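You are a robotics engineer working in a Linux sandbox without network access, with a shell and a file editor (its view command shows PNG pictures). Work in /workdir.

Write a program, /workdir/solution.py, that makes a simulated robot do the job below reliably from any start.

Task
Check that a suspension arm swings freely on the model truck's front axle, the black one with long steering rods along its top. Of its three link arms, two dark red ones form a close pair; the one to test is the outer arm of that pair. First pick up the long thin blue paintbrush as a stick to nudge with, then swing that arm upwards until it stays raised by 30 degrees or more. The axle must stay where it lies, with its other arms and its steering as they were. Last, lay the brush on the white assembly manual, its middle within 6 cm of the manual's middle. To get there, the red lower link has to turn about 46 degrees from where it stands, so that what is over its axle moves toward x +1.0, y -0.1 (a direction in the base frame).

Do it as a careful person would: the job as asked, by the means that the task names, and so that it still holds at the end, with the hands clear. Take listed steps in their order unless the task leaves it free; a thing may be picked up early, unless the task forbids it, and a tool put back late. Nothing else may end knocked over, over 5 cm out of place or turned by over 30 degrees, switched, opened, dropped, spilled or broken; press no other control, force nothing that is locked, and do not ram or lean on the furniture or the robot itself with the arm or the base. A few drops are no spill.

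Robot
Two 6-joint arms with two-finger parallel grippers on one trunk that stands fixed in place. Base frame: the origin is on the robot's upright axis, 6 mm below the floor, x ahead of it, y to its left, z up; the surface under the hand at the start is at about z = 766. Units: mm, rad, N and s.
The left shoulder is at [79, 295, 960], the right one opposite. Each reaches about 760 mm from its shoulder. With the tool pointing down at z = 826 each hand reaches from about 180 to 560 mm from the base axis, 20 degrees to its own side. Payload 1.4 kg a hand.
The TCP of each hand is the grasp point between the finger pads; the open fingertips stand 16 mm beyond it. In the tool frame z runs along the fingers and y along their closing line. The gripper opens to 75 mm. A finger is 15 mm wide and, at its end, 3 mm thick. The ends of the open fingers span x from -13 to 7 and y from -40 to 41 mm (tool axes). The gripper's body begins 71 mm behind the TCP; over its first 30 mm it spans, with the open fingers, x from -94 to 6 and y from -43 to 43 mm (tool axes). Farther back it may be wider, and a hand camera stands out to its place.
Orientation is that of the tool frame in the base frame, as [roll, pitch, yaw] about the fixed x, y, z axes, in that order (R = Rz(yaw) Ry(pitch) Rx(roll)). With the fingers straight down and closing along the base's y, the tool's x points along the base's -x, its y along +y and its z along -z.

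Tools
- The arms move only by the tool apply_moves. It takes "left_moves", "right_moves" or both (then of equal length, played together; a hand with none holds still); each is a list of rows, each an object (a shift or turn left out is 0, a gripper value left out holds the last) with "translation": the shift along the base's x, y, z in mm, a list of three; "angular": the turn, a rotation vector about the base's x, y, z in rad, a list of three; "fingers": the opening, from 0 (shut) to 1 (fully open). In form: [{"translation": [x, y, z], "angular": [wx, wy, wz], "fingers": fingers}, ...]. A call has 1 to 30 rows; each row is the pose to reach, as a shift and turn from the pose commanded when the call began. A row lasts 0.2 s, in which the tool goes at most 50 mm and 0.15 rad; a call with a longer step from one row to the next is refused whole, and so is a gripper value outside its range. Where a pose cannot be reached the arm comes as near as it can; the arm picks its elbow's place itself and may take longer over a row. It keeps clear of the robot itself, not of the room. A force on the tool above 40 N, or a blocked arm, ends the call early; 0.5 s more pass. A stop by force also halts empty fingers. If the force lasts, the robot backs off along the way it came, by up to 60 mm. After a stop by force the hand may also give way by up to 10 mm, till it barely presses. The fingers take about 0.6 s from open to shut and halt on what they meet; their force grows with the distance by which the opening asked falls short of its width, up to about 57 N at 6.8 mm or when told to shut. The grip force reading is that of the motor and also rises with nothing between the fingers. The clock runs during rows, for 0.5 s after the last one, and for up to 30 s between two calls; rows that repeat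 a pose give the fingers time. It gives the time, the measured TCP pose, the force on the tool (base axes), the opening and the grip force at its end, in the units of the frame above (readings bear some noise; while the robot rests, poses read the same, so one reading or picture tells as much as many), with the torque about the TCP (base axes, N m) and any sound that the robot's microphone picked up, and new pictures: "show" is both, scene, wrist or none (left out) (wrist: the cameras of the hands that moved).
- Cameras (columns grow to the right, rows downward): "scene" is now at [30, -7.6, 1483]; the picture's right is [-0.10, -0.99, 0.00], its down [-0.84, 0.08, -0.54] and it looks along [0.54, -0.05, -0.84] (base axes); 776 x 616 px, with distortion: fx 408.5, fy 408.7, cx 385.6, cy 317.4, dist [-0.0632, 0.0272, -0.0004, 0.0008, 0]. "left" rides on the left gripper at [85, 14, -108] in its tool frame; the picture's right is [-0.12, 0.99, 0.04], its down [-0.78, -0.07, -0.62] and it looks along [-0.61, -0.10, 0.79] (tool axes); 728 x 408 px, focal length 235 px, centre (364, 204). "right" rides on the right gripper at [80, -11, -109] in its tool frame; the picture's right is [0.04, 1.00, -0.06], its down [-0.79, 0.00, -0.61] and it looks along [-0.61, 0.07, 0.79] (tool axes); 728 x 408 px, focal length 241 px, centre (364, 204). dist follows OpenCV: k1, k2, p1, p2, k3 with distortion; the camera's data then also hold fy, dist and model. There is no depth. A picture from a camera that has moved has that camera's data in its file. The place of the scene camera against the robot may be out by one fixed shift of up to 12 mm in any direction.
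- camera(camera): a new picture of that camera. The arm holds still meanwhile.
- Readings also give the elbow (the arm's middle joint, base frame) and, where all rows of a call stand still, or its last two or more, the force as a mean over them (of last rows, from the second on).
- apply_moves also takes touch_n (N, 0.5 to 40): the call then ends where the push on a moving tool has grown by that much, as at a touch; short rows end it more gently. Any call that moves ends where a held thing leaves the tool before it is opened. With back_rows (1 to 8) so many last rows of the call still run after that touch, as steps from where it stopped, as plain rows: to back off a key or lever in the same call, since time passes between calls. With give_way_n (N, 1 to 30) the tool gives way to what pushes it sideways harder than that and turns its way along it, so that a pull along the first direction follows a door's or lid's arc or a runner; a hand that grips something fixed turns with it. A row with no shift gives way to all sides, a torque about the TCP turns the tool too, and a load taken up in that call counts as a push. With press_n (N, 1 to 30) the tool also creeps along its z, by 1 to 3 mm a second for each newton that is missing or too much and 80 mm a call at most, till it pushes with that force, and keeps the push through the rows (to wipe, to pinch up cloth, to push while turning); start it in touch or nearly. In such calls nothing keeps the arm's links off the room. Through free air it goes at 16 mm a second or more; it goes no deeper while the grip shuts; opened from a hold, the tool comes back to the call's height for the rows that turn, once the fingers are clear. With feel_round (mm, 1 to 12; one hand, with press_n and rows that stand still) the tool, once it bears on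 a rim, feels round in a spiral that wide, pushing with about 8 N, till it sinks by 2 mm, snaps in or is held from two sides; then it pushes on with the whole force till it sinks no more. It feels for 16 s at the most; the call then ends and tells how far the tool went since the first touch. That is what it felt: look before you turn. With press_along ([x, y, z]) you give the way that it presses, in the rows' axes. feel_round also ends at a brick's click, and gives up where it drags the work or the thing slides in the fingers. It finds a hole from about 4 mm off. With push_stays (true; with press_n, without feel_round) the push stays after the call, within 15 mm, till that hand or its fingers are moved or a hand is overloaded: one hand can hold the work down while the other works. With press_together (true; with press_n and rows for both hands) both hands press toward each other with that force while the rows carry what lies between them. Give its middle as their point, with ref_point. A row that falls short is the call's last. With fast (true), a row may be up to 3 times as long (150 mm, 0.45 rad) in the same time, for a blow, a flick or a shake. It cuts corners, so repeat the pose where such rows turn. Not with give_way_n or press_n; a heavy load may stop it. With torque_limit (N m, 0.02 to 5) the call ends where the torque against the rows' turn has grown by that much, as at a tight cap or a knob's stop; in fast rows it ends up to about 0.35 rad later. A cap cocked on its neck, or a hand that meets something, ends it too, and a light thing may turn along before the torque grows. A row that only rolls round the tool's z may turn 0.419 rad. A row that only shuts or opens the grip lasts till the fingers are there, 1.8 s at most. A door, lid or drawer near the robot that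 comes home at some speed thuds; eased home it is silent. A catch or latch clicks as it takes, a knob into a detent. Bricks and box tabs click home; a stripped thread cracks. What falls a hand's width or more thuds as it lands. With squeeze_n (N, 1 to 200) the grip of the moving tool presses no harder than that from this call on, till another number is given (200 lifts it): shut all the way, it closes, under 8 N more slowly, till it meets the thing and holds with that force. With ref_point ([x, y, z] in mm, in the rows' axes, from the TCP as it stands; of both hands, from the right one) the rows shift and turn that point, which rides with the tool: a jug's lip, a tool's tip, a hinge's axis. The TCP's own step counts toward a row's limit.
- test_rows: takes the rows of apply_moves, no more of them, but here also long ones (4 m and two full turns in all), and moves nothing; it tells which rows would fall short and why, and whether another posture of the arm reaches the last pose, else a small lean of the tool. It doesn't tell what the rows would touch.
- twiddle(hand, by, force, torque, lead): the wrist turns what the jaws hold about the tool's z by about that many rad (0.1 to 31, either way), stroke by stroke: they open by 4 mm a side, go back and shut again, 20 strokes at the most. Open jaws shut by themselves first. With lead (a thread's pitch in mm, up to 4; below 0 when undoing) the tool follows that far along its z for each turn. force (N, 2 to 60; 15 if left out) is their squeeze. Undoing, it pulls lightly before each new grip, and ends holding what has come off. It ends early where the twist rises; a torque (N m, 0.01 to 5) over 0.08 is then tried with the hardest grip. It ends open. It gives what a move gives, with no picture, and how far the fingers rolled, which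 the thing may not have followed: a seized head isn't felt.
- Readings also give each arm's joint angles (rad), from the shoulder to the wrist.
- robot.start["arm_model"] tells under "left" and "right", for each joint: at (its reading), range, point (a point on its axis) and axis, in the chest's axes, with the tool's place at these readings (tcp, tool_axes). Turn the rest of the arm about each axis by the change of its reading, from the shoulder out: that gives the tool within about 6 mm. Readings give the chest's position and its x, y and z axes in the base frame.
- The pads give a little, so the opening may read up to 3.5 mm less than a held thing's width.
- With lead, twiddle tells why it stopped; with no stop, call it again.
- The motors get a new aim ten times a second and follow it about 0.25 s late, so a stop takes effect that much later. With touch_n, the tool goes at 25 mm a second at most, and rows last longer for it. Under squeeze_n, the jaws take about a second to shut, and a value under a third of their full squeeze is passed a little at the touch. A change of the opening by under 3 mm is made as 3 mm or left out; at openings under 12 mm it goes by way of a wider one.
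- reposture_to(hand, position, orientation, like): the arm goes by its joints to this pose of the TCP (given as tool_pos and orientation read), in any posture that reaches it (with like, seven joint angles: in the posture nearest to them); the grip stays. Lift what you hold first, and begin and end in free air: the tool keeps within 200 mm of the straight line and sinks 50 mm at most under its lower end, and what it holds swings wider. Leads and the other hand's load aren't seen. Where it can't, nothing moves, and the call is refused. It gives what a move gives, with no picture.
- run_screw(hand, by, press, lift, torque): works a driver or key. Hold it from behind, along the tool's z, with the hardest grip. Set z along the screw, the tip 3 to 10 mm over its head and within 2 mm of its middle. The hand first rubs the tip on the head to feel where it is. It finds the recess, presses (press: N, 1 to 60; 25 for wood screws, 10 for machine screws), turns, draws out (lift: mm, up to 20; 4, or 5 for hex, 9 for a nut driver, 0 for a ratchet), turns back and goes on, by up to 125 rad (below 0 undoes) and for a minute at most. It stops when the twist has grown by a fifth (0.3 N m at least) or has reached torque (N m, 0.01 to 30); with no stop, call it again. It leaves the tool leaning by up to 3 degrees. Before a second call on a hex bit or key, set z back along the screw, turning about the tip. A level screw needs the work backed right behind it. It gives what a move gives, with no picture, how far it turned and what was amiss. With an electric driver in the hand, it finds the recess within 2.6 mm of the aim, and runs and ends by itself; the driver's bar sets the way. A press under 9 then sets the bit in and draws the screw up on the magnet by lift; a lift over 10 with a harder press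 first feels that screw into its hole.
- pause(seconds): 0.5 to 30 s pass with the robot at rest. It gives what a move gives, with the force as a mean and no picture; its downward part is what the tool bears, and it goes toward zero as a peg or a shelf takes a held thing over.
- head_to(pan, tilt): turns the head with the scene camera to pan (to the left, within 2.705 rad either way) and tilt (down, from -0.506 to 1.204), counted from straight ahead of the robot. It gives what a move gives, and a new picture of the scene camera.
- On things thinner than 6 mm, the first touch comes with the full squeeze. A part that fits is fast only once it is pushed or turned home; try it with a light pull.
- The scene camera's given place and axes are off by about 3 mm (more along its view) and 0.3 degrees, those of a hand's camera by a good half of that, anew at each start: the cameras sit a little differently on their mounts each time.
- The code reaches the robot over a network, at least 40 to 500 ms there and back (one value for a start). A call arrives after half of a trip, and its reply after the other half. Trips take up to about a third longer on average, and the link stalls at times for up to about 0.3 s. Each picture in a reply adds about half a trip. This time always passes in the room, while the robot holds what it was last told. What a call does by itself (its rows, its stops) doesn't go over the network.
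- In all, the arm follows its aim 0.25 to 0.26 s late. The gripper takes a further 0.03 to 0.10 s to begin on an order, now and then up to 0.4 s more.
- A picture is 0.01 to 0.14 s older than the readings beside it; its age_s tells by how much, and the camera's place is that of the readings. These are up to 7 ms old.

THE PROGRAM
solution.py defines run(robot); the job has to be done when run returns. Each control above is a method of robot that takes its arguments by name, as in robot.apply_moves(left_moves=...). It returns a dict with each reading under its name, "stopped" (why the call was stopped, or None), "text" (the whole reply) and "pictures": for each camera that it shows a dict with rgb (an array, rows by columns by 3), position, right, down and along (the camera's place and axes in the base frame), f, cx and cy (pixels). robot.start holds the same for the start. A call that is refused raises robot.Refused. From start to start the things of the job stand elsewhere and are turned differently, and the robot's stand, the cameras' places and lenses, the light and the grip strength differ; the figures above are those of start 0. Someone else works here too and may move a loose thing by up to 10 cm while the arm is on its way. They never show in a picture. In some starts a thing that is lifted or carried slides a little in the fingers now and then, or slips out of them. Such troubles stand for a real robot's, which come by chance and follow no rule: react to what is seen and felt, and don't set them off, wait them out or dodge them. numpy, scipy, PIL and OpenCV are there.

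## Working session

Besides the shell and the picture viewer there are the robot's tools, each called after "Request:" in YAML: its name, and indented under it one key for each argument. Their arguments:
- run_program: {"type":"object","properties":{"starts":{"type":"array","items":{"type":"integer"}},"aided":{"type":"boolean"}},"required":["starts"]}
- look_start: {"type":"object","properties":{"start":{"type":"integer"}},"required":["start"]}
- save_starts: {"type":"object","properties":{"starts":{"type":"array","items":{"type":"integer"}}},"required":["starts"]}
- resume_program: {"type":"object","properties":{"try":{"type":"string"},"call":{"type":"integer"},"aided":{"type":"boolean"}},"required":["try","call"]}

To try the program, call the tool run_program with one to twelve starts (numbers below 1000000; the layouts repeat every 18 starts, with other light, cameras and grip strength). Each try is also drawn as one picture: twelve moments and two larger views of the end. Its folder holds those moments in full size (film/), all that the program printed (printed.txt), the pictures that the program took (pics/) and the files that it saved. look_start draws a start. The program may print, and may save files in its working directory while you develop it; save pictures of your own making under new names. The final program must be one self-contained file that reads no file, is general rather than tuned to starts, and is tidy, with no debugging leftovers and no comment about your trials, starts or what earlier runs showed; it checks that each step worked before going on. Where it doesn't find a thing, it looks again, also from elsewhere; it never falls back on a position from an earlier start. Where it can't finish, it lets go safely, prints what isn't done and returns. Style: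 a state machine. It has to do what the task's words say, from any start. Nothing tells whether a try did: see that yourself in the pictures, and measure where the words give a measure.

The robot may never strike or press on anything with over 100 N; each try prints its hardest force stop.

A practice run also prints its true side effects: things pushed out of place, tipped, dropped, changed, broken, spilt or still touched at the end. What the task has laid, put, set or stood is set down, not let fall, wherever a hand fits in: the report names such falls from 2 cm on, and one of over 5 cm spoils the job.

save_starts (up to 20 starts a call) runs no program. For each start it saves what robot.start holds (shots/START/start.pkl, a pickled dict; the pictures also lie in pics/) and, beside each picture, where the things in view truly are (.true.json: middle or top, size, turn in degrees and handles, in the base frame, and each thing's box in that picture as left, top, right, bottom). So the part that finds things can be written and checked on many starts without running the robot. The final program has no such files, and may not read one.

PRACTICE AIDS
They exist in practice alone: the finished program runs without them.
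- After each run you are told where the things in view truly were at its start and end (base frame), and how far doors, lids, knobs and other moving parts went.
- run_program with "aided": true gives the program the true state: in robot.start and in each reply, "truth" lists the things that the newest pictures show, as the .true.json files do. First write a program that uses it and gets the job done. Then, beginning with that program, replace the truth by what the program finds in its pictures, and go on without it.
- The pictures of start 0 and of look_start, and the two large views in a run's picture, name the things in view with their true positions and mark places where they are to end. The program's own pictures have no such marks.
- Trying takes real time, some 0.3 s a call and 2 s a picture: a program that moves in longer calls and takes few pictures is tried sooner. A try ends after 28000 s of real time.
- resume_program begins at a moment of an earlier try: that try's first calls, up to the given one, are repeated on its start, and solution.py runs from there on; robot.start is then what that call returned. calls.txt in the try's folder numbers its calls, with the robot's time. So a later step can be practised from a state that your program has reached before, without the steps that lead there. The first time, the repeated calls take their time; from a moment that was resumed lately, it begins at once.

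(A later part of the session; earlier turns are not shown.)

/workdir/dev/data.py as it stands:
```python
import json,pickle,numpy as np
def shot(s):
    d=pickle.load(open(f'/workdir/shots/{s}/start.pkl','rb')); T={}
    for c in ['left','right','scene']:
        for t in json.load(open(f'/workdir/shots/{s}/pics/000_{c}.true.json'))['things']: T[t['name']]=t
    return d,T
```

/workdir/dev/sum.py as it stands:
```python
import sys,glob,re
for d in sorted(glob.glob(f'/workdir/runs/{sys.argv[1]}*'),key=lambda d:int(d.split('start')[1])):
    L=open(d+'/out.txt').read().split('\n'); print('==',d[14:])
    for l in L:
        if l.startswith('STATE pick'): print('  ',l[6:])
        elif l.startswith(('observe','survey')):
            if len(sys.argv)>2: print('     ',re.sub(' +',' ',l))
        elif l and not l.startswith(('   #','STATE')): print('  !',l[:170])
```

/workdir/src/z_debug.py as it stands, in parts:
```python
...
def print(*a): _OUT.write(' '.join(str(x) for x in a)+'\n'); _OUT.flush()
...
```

```bash
cd /workdir && cat src/b_brush.py src/d_manual.py; python dev/sum.py 012
```

```text
# --------------------------------------------------------------------------- seeing the brush

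BRUSH_LENGTH = 225.0
HANDLE_LENGTH = 162.0          # the blue part, from its point to the ferrule
BRUSH_RADIUS = 4.7


@dataclass
class Brush:
    """A lying brush: the point of its handle and the way from there to the bristles."""
    point: np.ndarray
    along: np.ndarray

    @classmethod
    def centred(cls, middle, pointing):
        """The brush with its middle at a place and its point toward a direction (degrees)."""
        return cls(at_height(middle, 0) + heading(pointing) * BRUSH_LENGTH / 2, -heading(pointing))

    def at(self, distance):
        return self.point + self.along * distance

    @property
    def middle(self):
        return self.at(BRUSH_LENGTH / 2)


def blueness(rgb):
    return np.maximum(rgb[..., 2] - 0.8 * rgb[..., 0] - 0.4 * rgb[..., 1], 0.0)


def brownness(rgb):
    return rgb[..., 0] - 1.05 * rgb[..., 2]


def trace_brush(camera, middle, along, expected):
    """Follow a blue streak to its ends. Gives the brush and a score, or None if the streak is no brush."""
    steps, across = np.arange(-230.0, 230.0), np.arange(-14.0, 14.1, 0.5)
    core = np.abs(across) < 7
    for _ in range(2):
        side = np.cross(UP, along)
        points = grid(middle, along, steps, side, across)
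        rgb = camera.sample(points)
        in_view = camera.sees(points[:, len(across) // 2])
        blue, brown = [(np.maximum(v - np.percentile(v, 30, axis=1, keepdims=True), 0) * in_view[:, None])[:, core]
                       for v in (blueness(rgb), brownness(rgb))]
        peak = blue.max(axis=1)
        level = np.sort(peak)[-30]
        run = longest_run(peak > max(0.3 * level, 5.0), gap=12)
        if run is None or not 45 < run[1] - run[0] < 1.3 * HANDLE_LENGTH:
            return None
        body = slice(run[0], run[1] + 1)
        weight = np.maximum(blue[body] - 0.15 * level, 0) + 1e-6
        mass = weight.sum(axis=1)
        slope, offset = np.polyfit(steps[body], weight @ across[core] / mass, 1, w=np.sqrt(mass))
        middle, along = middle + side * offset, unit(along + side * slope)

    tuft = ndimage.uniform_filter1d(brown.max(axis=1), 15)
    before = tuft[(steps < steps[run[0]] - 30) & (steps > steps[run[0]] - 75)].max(initial=0)
    after = tuft[(steps > steps[run[1]] + 30) & (steps < steps[run[1]] + 75)].max(initial=0)
    first, second = [half.mean() for half in np.array_split(mass, 2)]
    vote = (min(after, level) - min(before, level)) / level + 2 * (second - first) / (second + first)
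    ends = middle + np.outer(steps[list(run)], along)
    tufted = max(before, after) > 0.4 * level
    if expected is not None:
        if flat_distance(ends.mean(axis=0), expected.middle) > 170 or abs(along @ expected.along) < 0.6:
            return None
        vote = along @ expected.along
    elif not tufted and ends[:, 0].min() > STAND_FRONT + 100:
        return None
    sign = 1 if vote > 0 else -1

    # The robot's own parts hide things from the picture's lower edge up, so the upper end is the one to trust.
    point, ferrule = run[::sign]
    starts = {point: steps[point], ferrule: steps[ferrule] - sign * HANDLE_LENGTH}
    upper, lower = np.array(run)[np.argsort(camera.project(ends)[:, 1])]
    if tufted and expected is None:
        start = starts[ferrule]
    elif in_view[max(upper - 3, 0):upper + 4].all():
        start = starts[upper]
    elif expected is not None:
        start = np.clip((expected.point - middle) @ along, *sorted(starts.values()))
    else:
        start = starts[lower]
    colour = level + max(before, after)
    if colour < 18:
        return None
    return Brush(middle + along * start, along * sign), colour * min(run[1] - run[0], HANDLE_LENGTH)


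def find_brush(camera, z, x_range, y_range, expected=None):
    """The brush as it lies with its axis at height z inside the given ranges, or None."""
    points = level_grid(x_range, y_range, z, 1.5)
    blue = ridges(cv2.GaussianBlur(blueness(camera.sample(points)), (0, 0), 0.8), 13) * camera.sees(points)
    best, best_score = None, 0.0
    for threshold in (9, 20):
        for blob in blobs(blue > threshold, 50):
            middle, along, length, breadth = main_axis(points[blob], blue[blob])
            if 45 < length < 1.3 * HANDLE_LENGTH and breadth < 14:
                traced = trace_brush(camera, middle, along, expected)
                if traced and traced[1] > best_score:
                    best, best_score = traced
    return best


GRIP_POINT = np.array([-9.0, 0.0, 10.5])       # where the pads hold a brush taken off the table (tool frame)


def held_point(camera, slant):
    """The pixel of the handle's point, which should leave the fingers toward x, slanting toward z.

    The camera is told in the tool frame. None if no thin blue end sticks out there.
    """
    along = slanting(slant)
    steps, across = np.arange(22.0, 125.0, 0.25), np.arange(-14.0, 14.1, 0.25)
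    points = grid(GRIP_POINT, along, steps, np.array([0.0, 1.0, 0.0]), across)
    rgb = cv2.GaussianBlur(camera.sample(points), (0, 0), 2.0)
    blue = np.log((rgb[..., 2] + 25) / (rgb[..., 0] + 25))
    blue = (blue - np.maximum(np.median(blue, axis=1, keepdims=True), np.median(blue))) * camera.sees(points)
    level = np.median(blue[:100].max(axis=1))
    run = longest_run(blue.max(axis=1) > max(0.25 * level, 0.1), gap=48)
    if level < 0.15 or run is None or steps[run[0]] > 40 or steps[run[1]] < 38:
        return None
    end = blue[run[1] - 40:run[1] - 8]
    if np.median((end > 0.5 * end.max(axis=1, keepdims=True)).sum(axis=1)) * 0.25 > 5.5:
        return None
    body = slice(run[0], run[1] + 1)
    weight = np.maximum(blue[body] - 0.2 * level, 0) + 1e-6
    mass = weight.sum(axis=1)
    line = np.polyfit(steps[body], weight @ across / mass, 1, w=np.sqrt(mass))
    return camera.project(GRIP_POINT + along * steps[run[1]] + [0.0, np.polyval(line, steps[run[1]]), 0.0])


# --------------------------------------------------------------------------- seeing the manual

MANUAL_SIZE = np.array([279.0, 216.0])


@dataclass
class Manual:
    """The middle of the manual and the direction (degrees) of its long sides."""
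    middle: np.ndarray
    direction: float


def find_manual(camera, z, x_range, y_range):
    """The white rectangle of the manual's size with print on it, or None."""
    grey = cv2.GaussianBlur(camera.rgb.mean(axis=2), (0, 0), 0.6)
    paper = cv2.morphologyEx(grey, cv2.MORPH_CLOSE, np.ones((5, 5), np.uint8))
    zone = level_grid(x_range, y_range, z, 10.0)
    dark = (paper < 0.55 * np.percentile(camera.sample(zone, paper), 85)).astype(np.float32)
    ink = np.clip((1 - grey / (paper + 1) - 0.03) / 0.04, 0, 1) * (1 - cv2.dilate(dark, np.ones((7, 7), np.uint8)))
    layers = cv2.GaussianBlur(np.dstack([np.log(grey + 20), 2 * ink - 6 * dark]), (0, 0), 0.6)

    step, centre = 3.0, zone.mean(axis=(0, 1))
    radius = flat_distance(centre, zone[0, 0]) + MANUAL_SIZE[0] / 2
    steps = np.arange(-radius, radius, step)
    size = np.round(MANUAL_SIZE / step).astype(int)
    best, best_score = None, 0.7
    for direction in range(0, 180, 2):
        points = grid(centre, heading(direction), steps, heading(direction + 90), steps)
        light, page = np.moveaxis(camera.sample(points, layers), -1, 0)
        score = ndimage.uniform_filter(page, size - 4)
        for axis in (0, 1):
            rise = np.clip(np.gradient(light, axis=axis) / 0.02, -1, 1)
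            rise = ndimage.uniform_filter1d(rise, size[1 - axis] - 4, axis=1 - axis)
            for side in (1, -1):
                edge = ndimage.maximum_filter1d(side * rise, 5, axis=axis)
                score += np.roll(edge, side * (size[axis] // 2), axis=axis) / 4
        if score.max() > best_score:
            best, best_score = Manual(points.reshape(-1, 3)[score.argmax()], direction), score.max()
    return best

== 012_start2
   pick_up left d60 True lean 14 0.0 stick brush [252.1 114.  768.7] -111
   pick_up left d80 False lean 15 0  brush [194.9 159.5 768.7] -121
   pick_up left d118 False lean 15 10  brush [210.6 172.7 760.5] -119
   pick_up left d118 False lean 15 10  brush [209.8 174.9 763.7] -120
   pick_up left d118 False lean 15 10  brush [209.8 175.  764.2] -120
   pick_up left d118 False lean 15 10  brush [210.  174.9 764.1] -120
   pick_up left d118 False lean 15 10  brush [209.5 174.4 764.1] -120
   pick_up left d118 False lean 15 10  brush [209.7 174.6 764.1] -120
   pick_up left d118 False lean 15 10  brush [209.7 174.6 764. ] -120
   pick_up left d118 False lean 15 10  brush [209.8 174.6 764.2] -120
   pick_up left d118 False lean 15 10  brush [209.8 174.3 764. ] -120
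   pick_up left d118 False lean 15 10  brush [210.3 175.1 763.9] -120
   pick_up left d118 False lean 15 10  brush [210.  174.9 764.1] -120
   pick_up left d118 False lean 15 10  brush [209.9 174.8 764.1] -120
   pick_up left d100 False lean 15 0  brush [210.  174.9 764.4] -120
   pick_up left d118 False lean 15 10  brush [210.3 173.9 761. ] -119
   pick_up left d118 False lean 15 10  brush [210.3 175.4 764. ] -120
   pick_up left d100 False lean 15 0  brush [209.9 174.9 764.4] -120
   pick_up left d118 False lean 15 10  brush [210.6 174.1 761.2] -119
   pick_up left d118 False lean 15 10  brush [210.2 175.5 763.9] -120
   pick_up left d118 False lean 15 10  brush [209.7 174.6 764.2] -120
  ! Not done: the outer red arm is not raised by 30 degrees.
  ! Not done: the brush does not lie on the manual.
== 012_start7
   pick_up left d45 False lean 0 -10  brush [186.3  50.6 768.7] 112
   pick_up right d80 True lean -30 10  brush [179.8  25.5 766.5] 109
  ! pick_up: the hand's camera does not find the brush
  ! look_round: the right arm does not get where it should
  ! look_round: the right arm does not get where it should
  ! look_round: the right arm does not get where it should
  ! look_round: the right arm does not get where it should
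  ! look_round: the right arm does not get where it should
  ! look_round: the right arm does not get where it should
  ! look_round: the right arm does not get where it should
  ! look_round: the right arm does not get where it should
  ! look_round: the right arm does not get where it should
  ! look_round: the right arm does not get where it should
  ! look_round: the right arm does not get where it should
  ! look_round: the right arm does not get where it should
  ! look_round: the right arm does not get where it should
  ! give_up: the right arm does not get where it should
  ! Not done: the outer red arm is not raised by 30 degrees.
  ! Not done: the brush does not lie on the manual.
== 012_start13
   pick_up left d118 False lean 15 0  brush [240.9 -36.4 768.7] -163
   pick_up left d118 False lean 15 0  brush [227.2 -41.8 772.1] -161
   pick_up left d118 False lean 15 0  brush [229.6 -40.6 772.4] -160
   pick_up left d118 False lean 15 0  brush [228.  -41.9 772.7] -161
   pick_up left d118 False lean 15 0  brush [228.9 -41.2 772.4] -160
   pick_up left d118 False lean 15 0  brush [228.2 -41.5 772.4] -161
   pick_up left d118 False lean 15 0  brush [227.7 -41.5 772.7] -161
   pick_up left d118 False lean 15 0  brush [228.8 -41.2 772.7] -161
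   pick_up left d118 False lean 15 0  brush [228.5 -41.6 772.6] -161
   pick_up left d118 False lean 15 0  brush [228.5 -41.5 772.4] -161
   pick_up left d118 False lean 15 0  brush [227.8 -41.5 772.2] -161
   pick_up left d118 False lean 15 0  brush [228.6 -41.1 772.2] -161
   pick_up left d118 False lean 15 0  brush [227.8 -41.5 772.5] -161
   pick_up left d118 False lean 15 0  brush [227.8 -41.7 772.3] -161
   pick_up left d118 False lean 15 0  brush [228.4 -41.1 772.4] -160
   pick_up left d118 False lean 15 0  brush [228.4 -41.3 772.6] -161
   pick_up left d118 False lean 15 0  brush [230.1 -40.4 772.3] -160
   pick_up left d118 False lean 15 0  brush [228.1 -41.4 772.7] -161
   pick_up left d118 False lean 15 0  brush [228.3 -41.1 772.4] -161
   pick_up left d118 False lean 15 0  brush [228.5 -41.3 772.5] -160
   pick_up left d118 False lean 15 0  brush [227.9 -41.6 772.5] -161
  ! Not done: the outer red arm is not raised by 30 degrees.
  ! Not done: the brush does not lie on the manual.
== 012_start14
   pick_up left d81 True lean 14 0.0 stick brush [241.5 -82.3 768.7] -99
   pick_up left d118 True lean 0 -10  brush [ 221.  -102.7  768.7] -100
   pick_up right d118 False lean 0 0  brush [ 222.6 -107.8  769.3] -102
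   pick_up left d81 True lean 14 0.0 stick brush [232.8 -73.9 762.3] -101
   pick_up left d118 True lean 0 -10  brush [ 221.1 -102.8  769.3] -100
   pick_up right d118 False lean 0 0  brush [ 223.8 -108.5  769.1] -101
   pick_up left d81 True lean 14 0.0 stick brush [232.7 -74.4 762.5] -101
   pick_up left d118 True lean 0 -10  brush [ 221.  -103.5  769.1] -100
   pick_up right d118 False lean 0 0  brush [ 223.3 -109.   769.2] -102
   pick_up left d81 True lean 14 0.0 stick brush [232.8 -74.4 762.6] -101
   pick_up left d118 True lean 0 -10  brush [ 221.1 -102.8  769.2] -100
   pick_up right d118 False lean 0 0  brush [ 222.6 -108.1  769.5] -102
   pick_up left d81 True lean 14 0.0 stick brush [232.5 -73.3 762.6] -101
   pick_up left d118 True lean 0 -10  brush [ 221.3 -102.2  769.5] -100
   pick_up right d118 False lean 0 0  brush [ 223.5 -107.8  769. ] -101
   pick_up left d81 True lean 14 0.0 stick brush [232.2 -73.6 762.5] -101
   pick_up left d118 True lean 0 -10  brush [ 221. -103.  769.] -100
   pick_up right d118 False lean 0 0  brush [ 223.6 -108.   769.2] -101
   pick_up left d81 True lean 14 0.0 stick brush [232.5 -73.5 762.5] -101
   pick_up left d118 True lean 0 -10  brush [ 221.1 -103.1  769.2] -100
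   pick_up right d100 False lean 0 0  brush [ 221.4 -108.2  769.5] -102
  ! Not done: the outer red arm is not raised by 30 degrees.
  ! Not done: the brush does not lie on the manual.
```

```bash
cd /workdir && head -c 9000 runs/012_start7/out.txt; cat /tmp/d.py; ls runs/012_start7
```

```text
STATE look_round
   #1 l t 3.0 at [270.4 468.2 977.1] err [ 0.4 -1.8 -2.9] [-0.3  0.4  0. ] F [2.0, 1.1, 2.0] w 75.0 0.1 B [183.0, 44.0, 757.0] yaw 113.0 z [752.0, 761.0] L -0.8 [544.0, 275.0, 759.0] 0.09
   #2 r t 7.2 at [ 268.5 -471.3  979.1] err [-1.5 -1.3 -0.9] [-0.   0.1 -0.2] F [2.5, -1.6, 1.2] w 75.0 0.0 B [183.0, 44.0, 757.0] yaw 113.0 z [752.0, 761.0] L -0.8 [544.0, 275.0, 759.0] 0.09
   #3 pic scene
STATE pick_up left d45 False lean 0 -10  brush [186.3  50.6 768.7] 112
   #4 l t 14.1 at [207.7  -5.4 870.2] err [-2.  -2.3 20.4] [-0.1 -0.2  0.2] F [-0.1, -0.4, 1.1] w 36.1 0.0 B [183.0, 44.0, 757.0] yaw 113.0 z [752.0, 761.0] L -0.8 [544.0, 275.0, 759.0] 0.09
   #5 pic left
   #6 l t 15.8 at [205.8 -31.8 820.6] err [ 3.5 -3.2 12.8] [-0.5 -0.1  0.3] F [-0.3, 0.5, 0.0] w 36.1 0.1 B [183.0, 44.0, 757.0] yaw 113.0 z [752.0, 761.0] L -0.8 [544.0, 275.0, 759.0] 0.09
   #7 pic left
   #8 l t 18.2 at [200.3 -24.3 777.6] err [-1.1  4.6  9.8] [0.4 0.1 0.2] F [0.0, -0.7, 1.7] w 36.1 0.1 B [183.0, 44.0, 757.0] yaw 113.0 z [752.0, 761.0] L -0.8 [544.0, 275.0, 759.0] 0.09
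   #9 pic left
   #10 l t 19.4 at [198.6 -20.5 776.9] err [-1.7  3.8  7.3] [ 0.6  0.3 -0.1] F [1.1, -1.6, -0.4] w 36.1 0.1 B [183.0, 44.0, 757.0] yaw 113.0 z [752.0, 761.0] L -0.8 [544.0, 275.0, 759.0] 0.09
STATE pick_up right d80 True lean -30 10  brush [179.8  25.5 766.5] 109
   #11 l t 25.5 at [ 266.2  469.3 1000. ] err [-3.8 -0.7 20. ] [-0.1  0.4  0. ] F [3.6, 2.7, 1.1] w 36.1 0.0 B [183.0, 44.0, 757.0] yaw 113.0 z [752.0, 761.0] L -0.8 [544.0, 275.0, 759.0] 0.09
   #12 r t 31.9 at [194.9 -17.4 873.7] err [-0.7 -0.2 22.6] [-0.7  0.3  0.1] F [-0.7, 0.0, 1.7] w 36.1 0.1 B [183.0, 44.0, 757.0] yaw 113.0 z [752.0, 761.0] L -0.8 [544.0, 275.0, 759.0] 0.09
   #13 pic right
   #14 r t 33.6 at [196.1  -9.5 825.5] err [-2.7 -4.4 16.4] [-1.   0.4 -0.2] F [-0.1, -0.4, 1.6] w 36.1 0.1 B [183.0, 44.0, 757.0] yaw 113.0 z [752.0, 761.0] L -0.8 [544.0, 275.0, 759.0] 0.09
   #15 pic right
   #16 r t 34.8 at [190.7 -17.5 826. ] err [-10.1 -13.4  56.9] [-2.7  1.7  0. ] F [1.1, 1.2, -2.5] w 36.1 0.1 B [183.0, 44.0, 757.0] yaw 113.0 z [752.0, 761.0] L -0.8 [544.0, 275.0, 759.0] 0.09
   #17 pic right
   #18 r t 35.8 at [190.3 -18.1 833.7] err [ -0.4  -0.6 -20.3] [-0.2  0.2 -0. ] F [-0.6, -0.3, -1.9] w 36.1 0.1 B [183.0, 44.0, 757.0] yaw 113.0 z [752.0, 761.0] L -0.8 [544.0, 275.0, 759.0] 0.09
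   #19 r t 36.8 at [196.2 -25.4 807.7] err [-17.5   1.4  -1.4] [-2.2  1.4  0.3] F [-0.8, -0.5, 2.3] w 36.1 0.1 B [183.0, 44.0, 757.0] yaw 113.0 z [752.0, 761.0] L -0.8 [544.0, 275.0, 759.0] 0.09
   #20 pic right
pick_up: the hand's camera does not find the brush
STATE recover
   #21 r t 38.1 at [191.9 -21.5 827.6] err [-4.3  3.9  8.6] [-0.4  0.5 -0.1] F [-1.6, -1.4, -2.8] w 36.1 0.1 B [183.0, 44.0, 757.0] yaw 113.0 z [752.0, 761.0] L -0.8 [544.0, 275.0, 759.0] 0.09
STATE look_round
   #22 r t 38.9 at [191.7 -20.3 832.5] err [ -78.3  449.7 -147.5] [ 37.  -14.4 132.8] F [0.2, -0.8, -2.4] w 36.1 0.1 B [183.0, 44.0, 757.0] yaw 113.0 z [752.0, 761.0] L -0.8 [544.0, 275.0, 759.0] 0.09
look_round: the right arm does not get where it should
STATE recover
STATE look_round
   #24 r t 41.4 at [ 189.9 -108.8  855.3] err [ -80.1  361.2 -124.7] [ 31.  -14.4 108. ] F [-0.2, -0.1, 0.0] w 36.1 0.0 B [183.0, 44.0, 757.0] yaw 113.0 z [752.0, 761.0] L -0.8 [544.0, 275.0, 759.0] 0.09
look_round: the right arm does not get where it should
STATE recover
STATE look_round
   #26 r t 43.1 at [ 189.5 -109.6  855.3] err [ -80.5  360.4 -124.7] [ 30.9 -14.3 107.8] F [1.7, 2.6, -0.8] w 36.1 0.0 B [183.0, 44.0, 757.0] yaw 113.0 z [752.0, 761.0] L -0.8 [544.0, 275.0, 759.0] 0.09
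look_round: the right arm does not get where it should
STATE recover
STATE look_round
   #28 r t 45.0 at [ 189.6 -109.7  855.3] err [ -80.4  360.3 -124.7] [ 30.9 -14.3 107.7] F [2.0, 2.1, -0.6] w 36.1 0.0 B [183.0, 44.0, 757.0] yaw 113.0 z [752.0, 761.0] L -0.8 [544.0, 275.0, 759.0] 0.09
look_round: the right arm does not get where it should
STATE recover
STATE look_round
   #30 r t 46.5 at [ 189.6 -109.7  855.3] err [ -80.4  360.3 -124.7] [ 30.9 -14.3 107.7] F [1.6, 1.3, -1.4] w 36.1 0.0 B [183.0, 44.0, 757.0] yaw 113.0 z [752.0, 761.0] L -0.8 [544.0, 275.0, 759.0] 0.09
look_round: the right arm does not get where it should
STATE recover
STATE look_round
   #32 r t 48.1 at [ 189.6 -109.7  855.3] err [ -80.4  360.3 -124.7] [ 30.9 -14.3 107.7] F [1.9, 2.1, -0.9] w 36.1 0.0 B [183.0, 44.0, 757.0] yaw 113.0 z [752.0, 761.0] L -0.8 [544.0, 275.0, 759.0] 0.09
look_round: the right arm does not get where it should
STATE recover
STATE look_round
   #34 r t 49.7 at [ 189.6 -109.7  855.3] err [ -80.4  360.3 -124.7] [ 30.9 -14.3 107.7] F [2.2, 1.6, -0.3] w 36.1 0.0 B [183.0, 44.0, 757.0] yaw 113.0 z [752.0, 761.0] L -0.8 [544.0, 275.0, 759.0] 0.09
look_round: the right arm does not get where it should
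STATE recover
STATE look_round
   #36 r t 51.3 at [ 189.6 -109.7  855.3] err [ -80.4  360.3 -124.7] [ 30.9 -14.3 107.7] F [2.0, 2.1, -0.5] w 36.1 0.0 B [183.0, 44.0, 757.0] yaw 113.0 z [752.0, 761.0] L -0.8 [544.0, 275.0, 759.0] 0.09
look_round: the right arm does not get where it should
STATE recover
STATE look_round
   #38 r t 52.9 at [ 189.6 -109.7  855.3] err [ -80.4  360.3 -124.7] [ 30.9 -14.3 107.7] F [2.9, 2.2, -0.8] w 36.1 0.0 B [183.0, 44.0, 757.0] yaw 113.0 z [752.0, 761.0] L -0.8 [544.0, 275.0, 759.0] 0.09
look_round: the right arm does not get where it should
STATE recover
STATE look_round
   #40 r t 54.5 at [ 189.6 -109.7  855.3] err [ -80.4  360.3 -124.7] [ 30.9 -14.3 107.7] F [2.3, 1.8, -0.2] w 36.1 0.1 B [183.0, 44.0, 757.0] yaw 113.0 z [752.0, 761.0] L -0.8 [544.0, 275.0, 759.0] 0.09
look_round: the right arm does not get where it should
STATE recover
STATE look_round
   #42 r t 56.0 at [ 189.6 -109.7  855.3] err [ -80.4  360.3 -124.7] [ 30.9 -14.3 107.7] F [1.9, 2.2, 0.0] w 36.1 0.1 B [183.0, 44.0, 757.0] yaw 113.0 z [752.0, 761.0] L -0.8 [544.0, 275.0, 759.0] 0.09
look_round: the right arm does not get where it should
STATE recover
STATE look_round
   #44 r t 57.6 at [ 189.6 -109.7  855.3] err [ -80.4  360.3 -124.7] [ 30.9 -14.3 107.7] F [2.9, 2.4, -0.5] w 36.1 0.0 B [183.0, 44.0, 757.0] yaw 113.0 z [752.0, 761.0] L -0.8 [544.0, 275.0, 759.0] 0.09
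look_round: the right arm does not get where it should
STATE recover
STATE look_round
   #46 r t 59.2 at [ 189.6 -109.7  855.3] err [ -80.4  360.3 -124.7] [ 30.9 -14.3 107.7] F [2.9, 2.2, -0.4] w 36.1 0.0 B [183.0, 44.0, 757.0] yaw 113.0 z [752.0, 761.0] L -0.8 [544.0, 275.0, 759.0] 0.09
look_round: the right arm does not get where it should
STATE give_up
   #48 r t 60.8 at [ 189.6 -109.7  855.3] err [ -80.4  360.3 -124.7] [ 30.9 -14.3 107.7] F [2.5, 1.8, -0.3] w 36.1 0.0 B [183.0, 44.0, 757.0] yaw 113.0 z [752.0, 761.0] L -0.8 [544.0, 275.0, 759.0] 0.09
give_up: the right arm does not get where it should
Not done: the outer red arm is not raised by 30 degrees.
Not done: the brush does not lie on the manual.
import sys,time,pickle,glob; sys.path.insert(0,'dev')
for f in ('a_base','b_brush','c_axle','d_manual','e_arm','f_nudge','g_job'): exec(open(f'src/{f}.py').read())
np.set_printoptions(precision=3,suppress=True,linewidth=160)
class R: pass
LL=pickle.load(open('runs/%s/log.pkl'%sys.argv[1],'rb'))
r=R(); r.start=LL[0][2]; J=Job(r)
for i,(c,a,rep) in enumerate(LL[:int(sys.argv[2])]):
    if c!='apply_moves': continue
    J.rig.reading=rep
    for arm in (J.left,J.right):
        rows=a.get(arm.name+'_moves')
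        if rows and 'translation' in rows[-1]:
            arm.aim=arm.aim[0]+rows[-1]['translation'],turn(rows[-1]['angular'])@arm.aim[1]
            q=np.array(arm.read('joint angles'))
            print(i,arm.name,len(rows),np.round(arm.aim[0]-arm.position,1),arm.inverse(*arm.aim,q)[0]-arm.inverse(*arm.pose,q)[0],rep['text'].split('head pan')[1][20:200])
calls.txt
film
film.png
log.pkl
out.txt
pics
printed.txt
solution.py
```

```bash
cd /workdir && python - <<'E'
import pickle
LL=pickle.load(open('runs/012_start7/log.pkl','rb'))
for i in (1,4,6,11,12,16,22,24):
    c,a,r=LL[i]
    print(i,c,len(a.get('left_moves') or a.get('right_moves')),r.keys() if i==1 else '')
    print(r['text']); print()
E
python /tmp/d.py 012_start7 25
```

```text
1 apply_moves 12 dict_keys(['stopped', 'text', 't', 'left_tool_pos', 'left_orientation', 'left_contact_force', 'left_mean force', 'left_ft_torque', 'left_grip_width', 'left_grip_force', 'left_joint angles', 'left_elbow', 'right_tool_pos', 'right_orientation', 'right_contact_force', 'right_mean force', 'right_ft_torque', 'right_grip_width', 'right_grip_force', 'right_joint angles', 'right_elbow', "left joints allow a turn about the tool's z of", 'chest position', 'chest axes', 'head pan, tilt', 'truth', 'pictures'])
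t: 3.0
left_tool_pos: [270.4, 468.2, 977.1]
left_orientation: [-3.14, -0.009, -2.705]
left_contact_force: [2.0, 1.1, 2.0]
left_mean force: [1.52, 0.38, 1.97]
left_ft_torque: [0.0, 0.07, 0.02]
left_grip_width: 75.0
left_grip_force: 0.1
left_joint angles: [-0.641, 0.161, 0.0, 1.665, 1.325, 1.571, -0.206]
left_elbow: [110.0, 337.0, 1221.2]
right_tool_pos: [329.2, -48.3, 917.8]
right_orientation: [3.14, 0.0, -3.137]
right_contact_force: [0.4, 0.0, 0.0]
right_mean force: [-0.52, -0.22, 0.06]
right_ft_torque: [0.01, -0.02, 0.03]
right_grip_width: 75.0
right_grip_force: 0.1
right_joint angles: [0.677, 0.522, 0.0, 1.412, 1.208, 1.569, 0.672]
right_elbow: [178.0, -205.2, 1189.0]
left joints allow a turn about the tool's z of: [1.92, -2.443]
chest position: [-0.2, -0.1, 960.1]
chest axes: [[1.0, 0.0, 0.0], [0.0, 1.0, 0.0], [0.0, 0.0, 1.0]]
head pan, tilt: [0.003, 1.189]

4 apply_moves 22 
t: 14.1
left_tool_pos: [207.7, -5.4, 870.2]
left_orientation: [-2.969, 0.003, 1.956]
left_contact_force: [-0.1, -0.4, 1.1]
left_ft_torque: [0.04, -0.03, 0.0]
left_grip_width: 36.1
left_grip_force: 0.0
left_joint angles: [1.054, 0.508, 0.0, 1.635, 1.018, 1.398, -0.134]
left_elbow: [133.0, 171.0, 1191.0]
left hand out of reach, approached as far as the arm can: row 21 (row 21: the arm would meet the robot's body; short by 21.0 mm and 0.0 rad)
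right_tool_pos: [268.5, -471.3, 979.1]
right_orientation: [-3.14, -0.002, 2.702]
right_contact_force: [3.6, -1.2, 1.2]
right_ft_torque: [-0.05, 0.04, -0.05]
right_grip_width: 75.0
right_grip_force: 0.0
right_joint angles: [-0.651, 0.155, 0.0, 1.662, 1.326, 1.573, -0.211]
right_elbow: [108.3, -336.9, 1221.0]
left joints allow a turn about the tool's z of: [1.92, -2.269]
chest position: [-0.2, -0.1, 960.1]
chest axes: [[1.0, 0.0, 0.0], [0.0, 1.0, 0.0], [0.0, 0.0, 1.0]]
head pan, tilt: [0.0, 0.998]

6 apply_moves 5 
t: 15.8
left_tool_pos: [205.8, -31.8, 820.6]
left_orientation: [-2.965, 0.009, 1.918]
left_contact_force: [-0.3, 0.5, 0.0]
left_ft_torque: [0.03, -0.01, 0.01]
left_grip_width: 36.1
left_grip_force: 0.1
left_joint angles: [1.093, 0.658, 0.0, 1.604, 0.894, 1.395, -0.134]
left_elbow: [143.9, 139.1, 1169.0]
right_tool_pos: [268.5, -471.2, 979.1]
right_orientation: [-3.14, -0.002, 2.702]
right_contact_force: [3.0, -1.9, 0.5]
right_ft_torque: [-0.03, 0.02, -0.04]
right_grip_width: 75.0
right_grip_force: 0.1
right_joint angles: [-0.651, 0.155, 0.0, 1.662, 1.326, 1.573, -0.211]
right_elbow: [108.3, -336.9, 1221.0]
left joints allow a turn about the tool's z of: [0.524, -2.269]
chest position: [-0.2, -0.1, 960.1]
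chest axes: [[1.0, 0.0, 0.0], [0.0, 1.0, 0.0], [0.0, 0.0, 1.0]]
head pan, tilt: [0.0, 0.998]

11 apply_moves 25 
t: 25.5
left_tool_pos: [266.2, 469.3, 1000.0]
left_orientation: [3.141, -0.007, -2.705]
left_contact_force: [3.6, 2.7, 1.1]
left_mean force: [3.51, 2.9, 0.77]
left_ft_torque: [-0.03, 0.0, 0.01]
left_grip_width: 36.1
left_grip_force: 0.0
left_joint angles: [-0.651, 0.152, 0.0, 1.585, 1.412, 1.573, -0.215]
left_elbow: [108.2, 336.1, 1221.1]
right_tool_pos: [268.5, -471.2, 979.1]
right_orientation: [-3.14, -0.002, 2.702]
right_contact_force: [3.2, -1.9, 0.9]
right_mean force: [3.37, -1.74, 1.33]
right_ft_torque: [-0.03, -0.03, -0.05]
right_grip_width: 75.0
right_grip_force: 0.2
right_joint angles: [-0.651, 0.155, 0.0, 1.662, 1.326, 1.573, -0.211]
right_elbow: [108.3, -336.9, 1221.0]
left joints allow a turn about the tool's z of: [1.92, -2.443]
chest position: [-0.2, -0.1, 960.1]
chest axes: [[1.0, 0.0, 0.0], [0.0, 1.0, 0.0], [0.0, 0.0, 1.0]]
head pan, tilt: [0.0, 0.998]

12 apply_moves 29 
t: 31.9
left_tool_pos: [266.3, 469.2, 1000.0]
left_orientation: [3.141, -0.007, -2.705]
left_contact_force: [2.7, 2.2, 1.6]
left_ft_torque: [-0.03, -0.03, 0.0]
left_grip_width: 36.1
left_grip_force: 0.0
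left_joint angles: [-0.651, 0.152, 0.0, 1.585, 1.412, 1.573, -0.215]
left_elbow: [108.2, 336.1, 1221.1]
right_tool_pos: [194.9, -17.4, 873.7]
right_orientation: [2.932, 0.504, -1.338]
right_contact_force: [-0.7, 0.0, 1.7]
right_ft_torque: [-0.08, 0.0, -0.03]
right_grip_width: 36.1
right_grip_force: 0.1
right_joint angles: [0.955, 0.18, 0.0, 2.08, 0.7, 1.056, -0.853]
right_elbow: [99.1, -245.2, 1220.1]
right hand out of reach, approached as far as the arm can: row 28 (row 28: the arm would meet the robot's body; short by 25.0 mm and 0.0 rad)
right joints allow a turn about the tool's z of: [3.142, -1.222]
chest position: [-0.2, -0.1, 960.1]
chest axes: [[1.0, 0.0, 0.0], [0.0, 1.0, 0.0], [0.0, 0.0, 1.0]]
head pan, tilt: [0.0, 0.998]

16 apply_moves 9 
t: 34.8
left_tool_pos: [266.3, 469.2, 1000.0]
left_orientation: [3.141, -0.007, -2.705]
left_contact_force: [3.2, 1.7, 1.7]
left_ft_torque: [0.01, -0.03, 0.04]
left_grip_width: 36.1
left_grip_force: 0.1
left_joint angles: [-0.651, 0.152, 0.0, 1.585, 1.412, 1.573, -0.215]
left_elbow: [108.2, 336.1, 1221.1]
right_tool_pos: [190.7, -17.5, 826.0]
right_orientation: [2.892, 0.48, -1.253]
right_contact_force: [1.1, 1.2, -2.5]
right_ft_torque: [0.01, -0.03, -0.06]
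right_grip_width: 36.1
right_grip_force: 0.1
right_joint angles: [0.967, 0.333, 0.0, 2.098, 0.625, 1.04, -0.96]
right_elbow: [120.1, -211.8, 1209.0]
right hand out of reach, approached as far as the arm can: row 2 (row 2: the arm would meet the robot's body; short by 6.0 mm and 0.0 rad)
right joints allow a turn about the tool's z of: [3.142, 0.0]
chest position: [-0.2, -0.1, 960.1]
chest axes: [[1.0, 0.0, 0.0], [0.0, 1.0, 0.0], [0.0, 0.0, 1.0]]
head pan, tilt: [0.0, 0.998]

22 apply_moves 29 
t: 38.9
left_tool_pos: [266.3, 469.2, 1000.0]
left_orientation: [3.141, -0.007, -2.705]
left_contact_force: [2.3, 2.8, 1.4]
left_ft_torque: [-0.03, 0.02, 0.01]
left_grip_width: 36.1
left_grip_force: 0.1
left_joint angles: [-0.651, 0.152, 0.0, 1.585, 1.412, 1.573, -0.215]
left_elbow: [108.2, 336.1, 1221.1]
right_tool_pos: [191.7, -20.3, 832.5]
right_orientation: [2.89, 0.485, -1.25]
right_contact_force: [0.2, -0.8, -2.4]
right_ft_torque: [0.02, -0.07, 0.02]
right_grip_width: 36.1
right_grip_force: 0.1
right_joint angles: [0.956, 0.316, 0.0, 2.093, 0.654, 1.035, -0.976]
right_elbow: [118.8, -217.1, 1211.1]
right hand out of reach, approached as far as the arm can: row 1 (row 1: the arm would meet the robot's body; short by 37.0 mm and 0.017 rad)
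right joints allow a turn about the tool's z of: [3.142, 0.0]
chest position: [-0.2, -0.1, 960.1]
chest axes: [[1.0, 0.0, 0.0], [0.0, 1.0, 0.0], [0.0, 0.0, 1.0]]
head pan, tilt: [0.0, 0.998]

24 apply_moves 15 
t: 41.4
left_tool_pos: [266.3, 469.2, 1000.0]
left_orientation: [3.141, -0.007, -2.705]
left_contact_force: [3.1, 2.5, 1.2]
left_ft_torque: [-0.02, -0.06, 0.03]
left_grip_width: 36.1
left_grip_force: 0.2
left_joint angles: [-0.651, 0.152, 0.0, 1.585, 1.412, 1.573, -0.215]
left_elbow: [108.2, 336.1, 1221.1]
right_tool_pos: [189.9, -108.8, 855.3]
right_orientation: [2.834, 0.413, -1.71]
right_contact_force: [-0.2, -0.1, 0.0]
right_ft_torque: [0.12, -0.04, 0.1]
right_grip_width: 36.1
right_grip_force: 0.0
right_joint angles: [0.74, -0.017, 0.0, 2.381, 0.66, 1.073, -0.726]
right_elbow: [71.1, -290.1, 1224.1]
right hand out of reach, approached as far as the arm can: row 5 (row 5: the arm would meet the robot's body; short by 8.0 mm and 0.035 rad)
right joints allow a turn about the tool's z of: [0.0, -0.175]
chest position: [-0.2, -0.1, 960.1]
chest axes: [[1.0, 0.0, 0.0], [0.0, 1.0, 0.0], [0.0, 0.0, 1.0]]
head pan, tilt: [0.0, 0.998]

1 left 12 [-1.6  1.7 -2.7] [-0.01   0.007  0.     0.004 -0.002 -0.004 -0.012] 9]
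2 right 18 [-2.3  2.7  2.2] [ 0.002 -0.013  0.     0.006  0.007 -0.003 -0.004] 9]
4 left 22 [ -1.1   3.2 -24.3] [-0.004  0.038  0.     0.049 -0.07  -0.005 -0.006] 
6 left 5 [ -1.4  -1.5 -20.1] [ 0.005  0.039  0.     0.022 -0.061 -0.002 -0.001] 
8 left 8 [ -2.5   2.4 -24.1] [ 0.004  0.058  0.     0.012 -0.054  0.002 -0.   ] 
10 left 2 [ -2.4   3.  -21.4] [ 0.003  0.047  0.     0.021 -0.056  0.002  0.   ] 
11 left 25 [ -1.7   0.5 -19.1] [-0.003 -0.009  0.     0.086 -0.079  0.002 -0.006] 
12 right 29 [ -2.5  -1.3 -27.8] [ 0.001  0.047  0.     0.068 -0.113 -0.007 -0.006] 
14 right 5 [ -3.   -1.1 -28. ] [ 0.001  0.069  0.     0.042 -0.101 -0.011 -0.009] 
16 right 9 [  2.7   5.4 -69.6] [-0.002  0.191  0.     0.077 -0.292 -0.011 -0.012] 
18 right 4 [ 1.3  4.3 26.7] [ 0.    -0.055  0.    -0.047  0.082 -0.009 -0.008] 
19 right 4 [ 10.8  -7.4 -11.6] [-0.049  0.027  0.     0.023 -0.04  -0.017 -0.058] 
21 right 2 [13.9 -2.7 -2.2] [-0.046 -0.001  0.     0.013 -0.029 -0.015 -0.051] 
22 right 29 [  75.4 -455.2  143.1] [-1.623 -0.133  0.    -0.444  0.679  0.541  0.773] 
23 right 30 [ 147.  -211.1  104.6] [-0.79  -0.162  0.    -0.269  0.454  0.26   0.375] 
24 right 15 [  77.2 -366.7  120.3] [-1.406  0.198  0.    -0.731  0.672  0.501  0.524] 
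```

View /workdir/runs/012_start7/film.png

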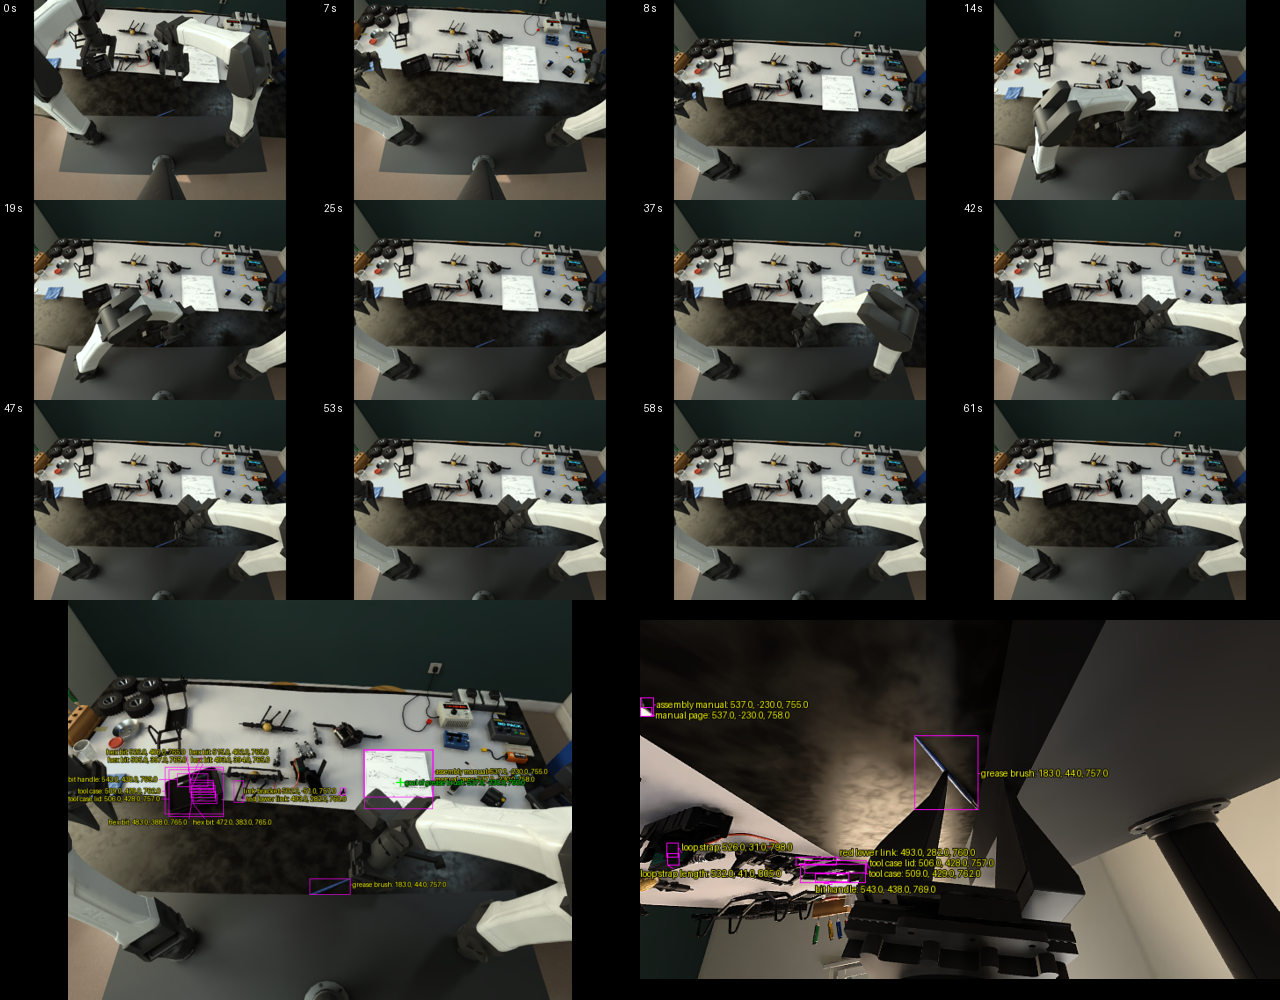

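```bash
cd /workdir && ls dev src runs; grep -l test_rows -r dev src runs/*/solution.py /tmp/*.py 2>/dev/null
```

```text
dev:
an1.py
data.py
ed.py
exp1.py
exp2.py
exp3.py
exp4.py
kin.py
lib0.py
mk.sh
mont.py
rect.py
sum.py
t_axle.py
t_brush.py
t_brush2.py
t_fit.py
t_manual.py
t_plan.py

runs:
002_start0
003_start0
006_start8
007_start8
008_start16
008_start2
008_start8
009_start14
009_start8
009_start9
010_start9
011_start10
011_start14
011_start16
011_start9
012_start13
012_start14
012_start2
012_start7

src:
a_base.py
b_brush.py
c_axle.py
d_manual.py
e_arm.py
f_nudge.py
g_job.py
z_debug.py
dev/exp1.py
dev/exp4.py
runs/006_start8/solution.py
runs/010_start9/solution.py
```

```bash
cd /workdir && cat dev/exp4.py; head -c 5000 runs/010_start9/out.txt; cat dev/t_plan.py
```

```text
def run(robot):
    J=Job(robot); rig=J.rig; L,Rt=J.left,J.right
    J.park(Rt)
    for d in (40,65,90,120,150,180):
        J.travel(L,pose_over(np.array([300.,40,762]),tool_axes(d),60),30)
        for lean in (-30,0,30):
            out=[]
            for bank in (0,-15,-30):
                R=tool_axes(d,lean,bank)
                def ok(x):
                    rows=[L.row(*pose_over(np.array([xx,40.,762]),R,h)) for xx,h in ((300,40),(x,25),(x,-5))]
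                    t=robot.test_rows(left_moves=rows)['text']
                    return 'every row is in reach' in t,t
                lo,hi=120,312
                for _ in range(5):
                    m=(lo+hi)/2; g,t=ok(m)
                    if g: hi=m
                    else: lo=m; last=t
                out.append(hi)
            print(d,lean,out,last[:330].replace('\n',' | ') if lean==0 else '')
   #1 r t 4.2 at [ 268.3 -470.1  978.1] err [-1.7 -0.1 -1.9] [0.2 0.2 0.2] F [2.6, -2.5, 1.4] w 75.1 B [351.0, -34.0, 773.0] yaw -99.0 z [768.0, 778.0] L -0.8 [543.0, 253.0, 775.0] 0.01
   #2 l t 10.5 at [306.6  46.1 836.6] err [-0.3  0.3 -1.4] [ 0.2  0.4 -0.4] F [0.4, 0.6, 1.8] w 30.4 B [351.0, -34.0, 773.0] yaw -99.0 z [768.0, 778.0] L -0.8 [543.0, 253.0, 775.0] 0.01
40 -30 [216.0, 198.0, 312] 
40 0 [258.0, 246.0, 234.0] left hand would fall short: row 3 (row 3: the arm would meet the robot's body; short by 25.0 mm and 0.0 rad; no clear posture reaches the last pose from here; it does with the tool turned by [-0.244, 0.0, 0.087] rad about the base axes)
40 30 [282.0, 276.0, 264.0] 
   #3 l t 18.2 at [303.5  49.3 837.5] err [-0.3  1.1 -0.5] [-0.1  0.1  0.2] F [-1.2, 0.9, 2.0] w 30.4 B [351.0, -34.0, 773.0] yaw -99.0 z [768.0, 778.0] L -0.8 [543.0, 253.0, 775.0] 0.01
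65 -30 [216.0, 192.0, 180.0] 
65 0 [240.0, 222.0, 204.0] left hand would fall short: row 3 (row 3: the arm would meet the robot's body; short by 26.0 mm and 0.0 rad; no clear posture reaches the last pose from here; it does with the tool turned by [0.105, 0.244, 0.0] rad about the base axes)
65 30 [252.0, 240.0, 312] 
   #4 l t 26.3 at [299.5  48.3 837.6] err [-0.5 -0.7 -0.4] [-0.1 -0.1 -0.1] F [-0.4, 0.0, 2.2] w 30.4 B [351.0, -34.0, 773.0] yaw -99.0 z [768.0, 778.0] L -0.8 [543.0, 253.0, 775.0] 0.01
90 -30 [210.0, 192.0, 186.0] 
90 0 [210.0, 192.0, 180.0] left hand would fall short: row 2 (row 2: the arm would meet the robot's body; short by 9.0 mm and 0.0 rad; another posture of the arm reaches the last pose)
90 30 [210.0, 312, 312] 
   #5 l t 34.9 at [295.8  49.  836.1] err [ 0.3  1.2 -1.9] [ 0.1 -0.   0.3] F [1.2, -1.2, 2.6] w 30.4 B [351.0, -34.0, 773.0] yaw -99.0 z [768.0, 778.0] L -0.8 [543.0, 253.0, 775.0] 0.01
120 -30 [246.0, 234.0, 222.0] 
120 0 [210.0, 192.0, 186.0] left hand would fall short: row 2 (row 2: the arm would meet the robot's body; short by 9.0 mm and 0.0 rad; another posture of the arm reaches the last pose)
120 30 [192.0, 312, 312] 
   #6 l t 43.0 at [292.4  43.6 840.3] err [ 0.2 -0.9  2.3] [-0.1 -0.  -0.2] F [-1.0, 0.2, 1.8] w 30.4 B [351.0, -34.0, 773.0] yaw -99.0 z [768.0, 778.0] L -0.8 [543.0, 253.0, 775.0] 0.01
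150 -30 [306.0, 300.0, 294.0] 
150 0 [198.0, 192.0, 216.0] left hand would fall short: row 3 (row 3: the arm would meet the robot's body; short by 4.0 mm and 0.0 rad; no clear posture reaches the last pose from here; it does with the tool turned by [-0.087, 0.227, -0.087] rad about the base axes)
150 30 [186.0, 186.0, 186.0] 
   #7 l t 51.3 at [290.6  39.3 838.4] err [-0.4 -0.7  0.4] [ 0.  -0.2 -0. ] F [-0.5, -1.0, 1.8] w 30.4 B [351.0, -34.0, 773.0] yaw -99.0 z [768.0, 778.0] L -0.8 [543.0, 253.0, 775.0] 0.01
180 -30 [312, 312, 312] 
180 0 [186.0, 186.0, 264.0] left hand would fall short: row 3 (row 3: the arm would meet the robot's body; short by 6.0 mm and 0.0 rad; no clear posture reaches the last pose from here; it does with the tool turned by [-0.192, 0.157, -0.087] rad about the base axes)
180 30 [180.0, 180.0, 180.0] 
import sys,time; sys.path.insert(0,'dev')
from data import *
for f in ('a_base','b_brush','c_axle','d_manual','e_arm','f_nudge','g_job'): exec(open(f'src/{f}.py').read())
class R: pass
def G(g): return '%s d%d %d l%d b%d'%(g.arm.name[0],g.distance,g.faces_point,g.lean,g.bank)
def P(J):
    g,p=J.grasp.first_place(J.places); J.brush=p; return '%s ->b%d (%d,%d) %d'%(G(J.grasp),g.bank,*p.middle[:2],azimuth(-p.along)%360)
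for s in range(18):
    d,T=shot(s); r=R(); r.start=d; J=Job(r); B=T['grease brush']; K=T['red lower link']; M=T['assembly manual']
    J.scene=Camera(d['pictures']['scene']); J.axle=Axle(np.array(K['pivot'])-HINGE,turn(-UP*np.arcsin(K['axis'][0])))
    J.crowding=lambda d:0
    b=find_brush(J.scene,768,*BRUSH_ZONE)
    out=['-' if b is None else '%.0f/%.0f'%(flat_distance(b.middle,B['centre']),(azimuth(b.along)-B['yaw']+180)%360-180)]
    J.brush=Brush.centred(B['centre'],B['yaw']+180); t=time.time()
    J.choose_grasp()
    if J.places: out.append(P(J)); J.choose_grasp()
    out.append(G(J.grasp))
    n=Nudge.__new__(Nudge); n.picture=lambda:0; n.measure_point=lambda c:0; n.__init__(J.left,J.axle,J.grasp.lean); n.stick_out=J.grasp.distance
    ok=[a for a in range(240,276,5) if n.face(a,31)]; out.append('ways %s'%(ok and (ok[0],ok[-1]),))
    J.grasp=replace(J.grasp,lean=7); J.places=places_between_hands(); out.append(P(J).split('>')[1])
    J.manual=Manual(np.array(M['centre']),M['yaw']+90); J.raised=48; J.choose_grasp(); out.append(P(J)+' off %d'%flat_distance(J.brush.middle,M['centre']))
    print(s,*out,'%.1fs'%(time.time()-t),sep=' | ')
```

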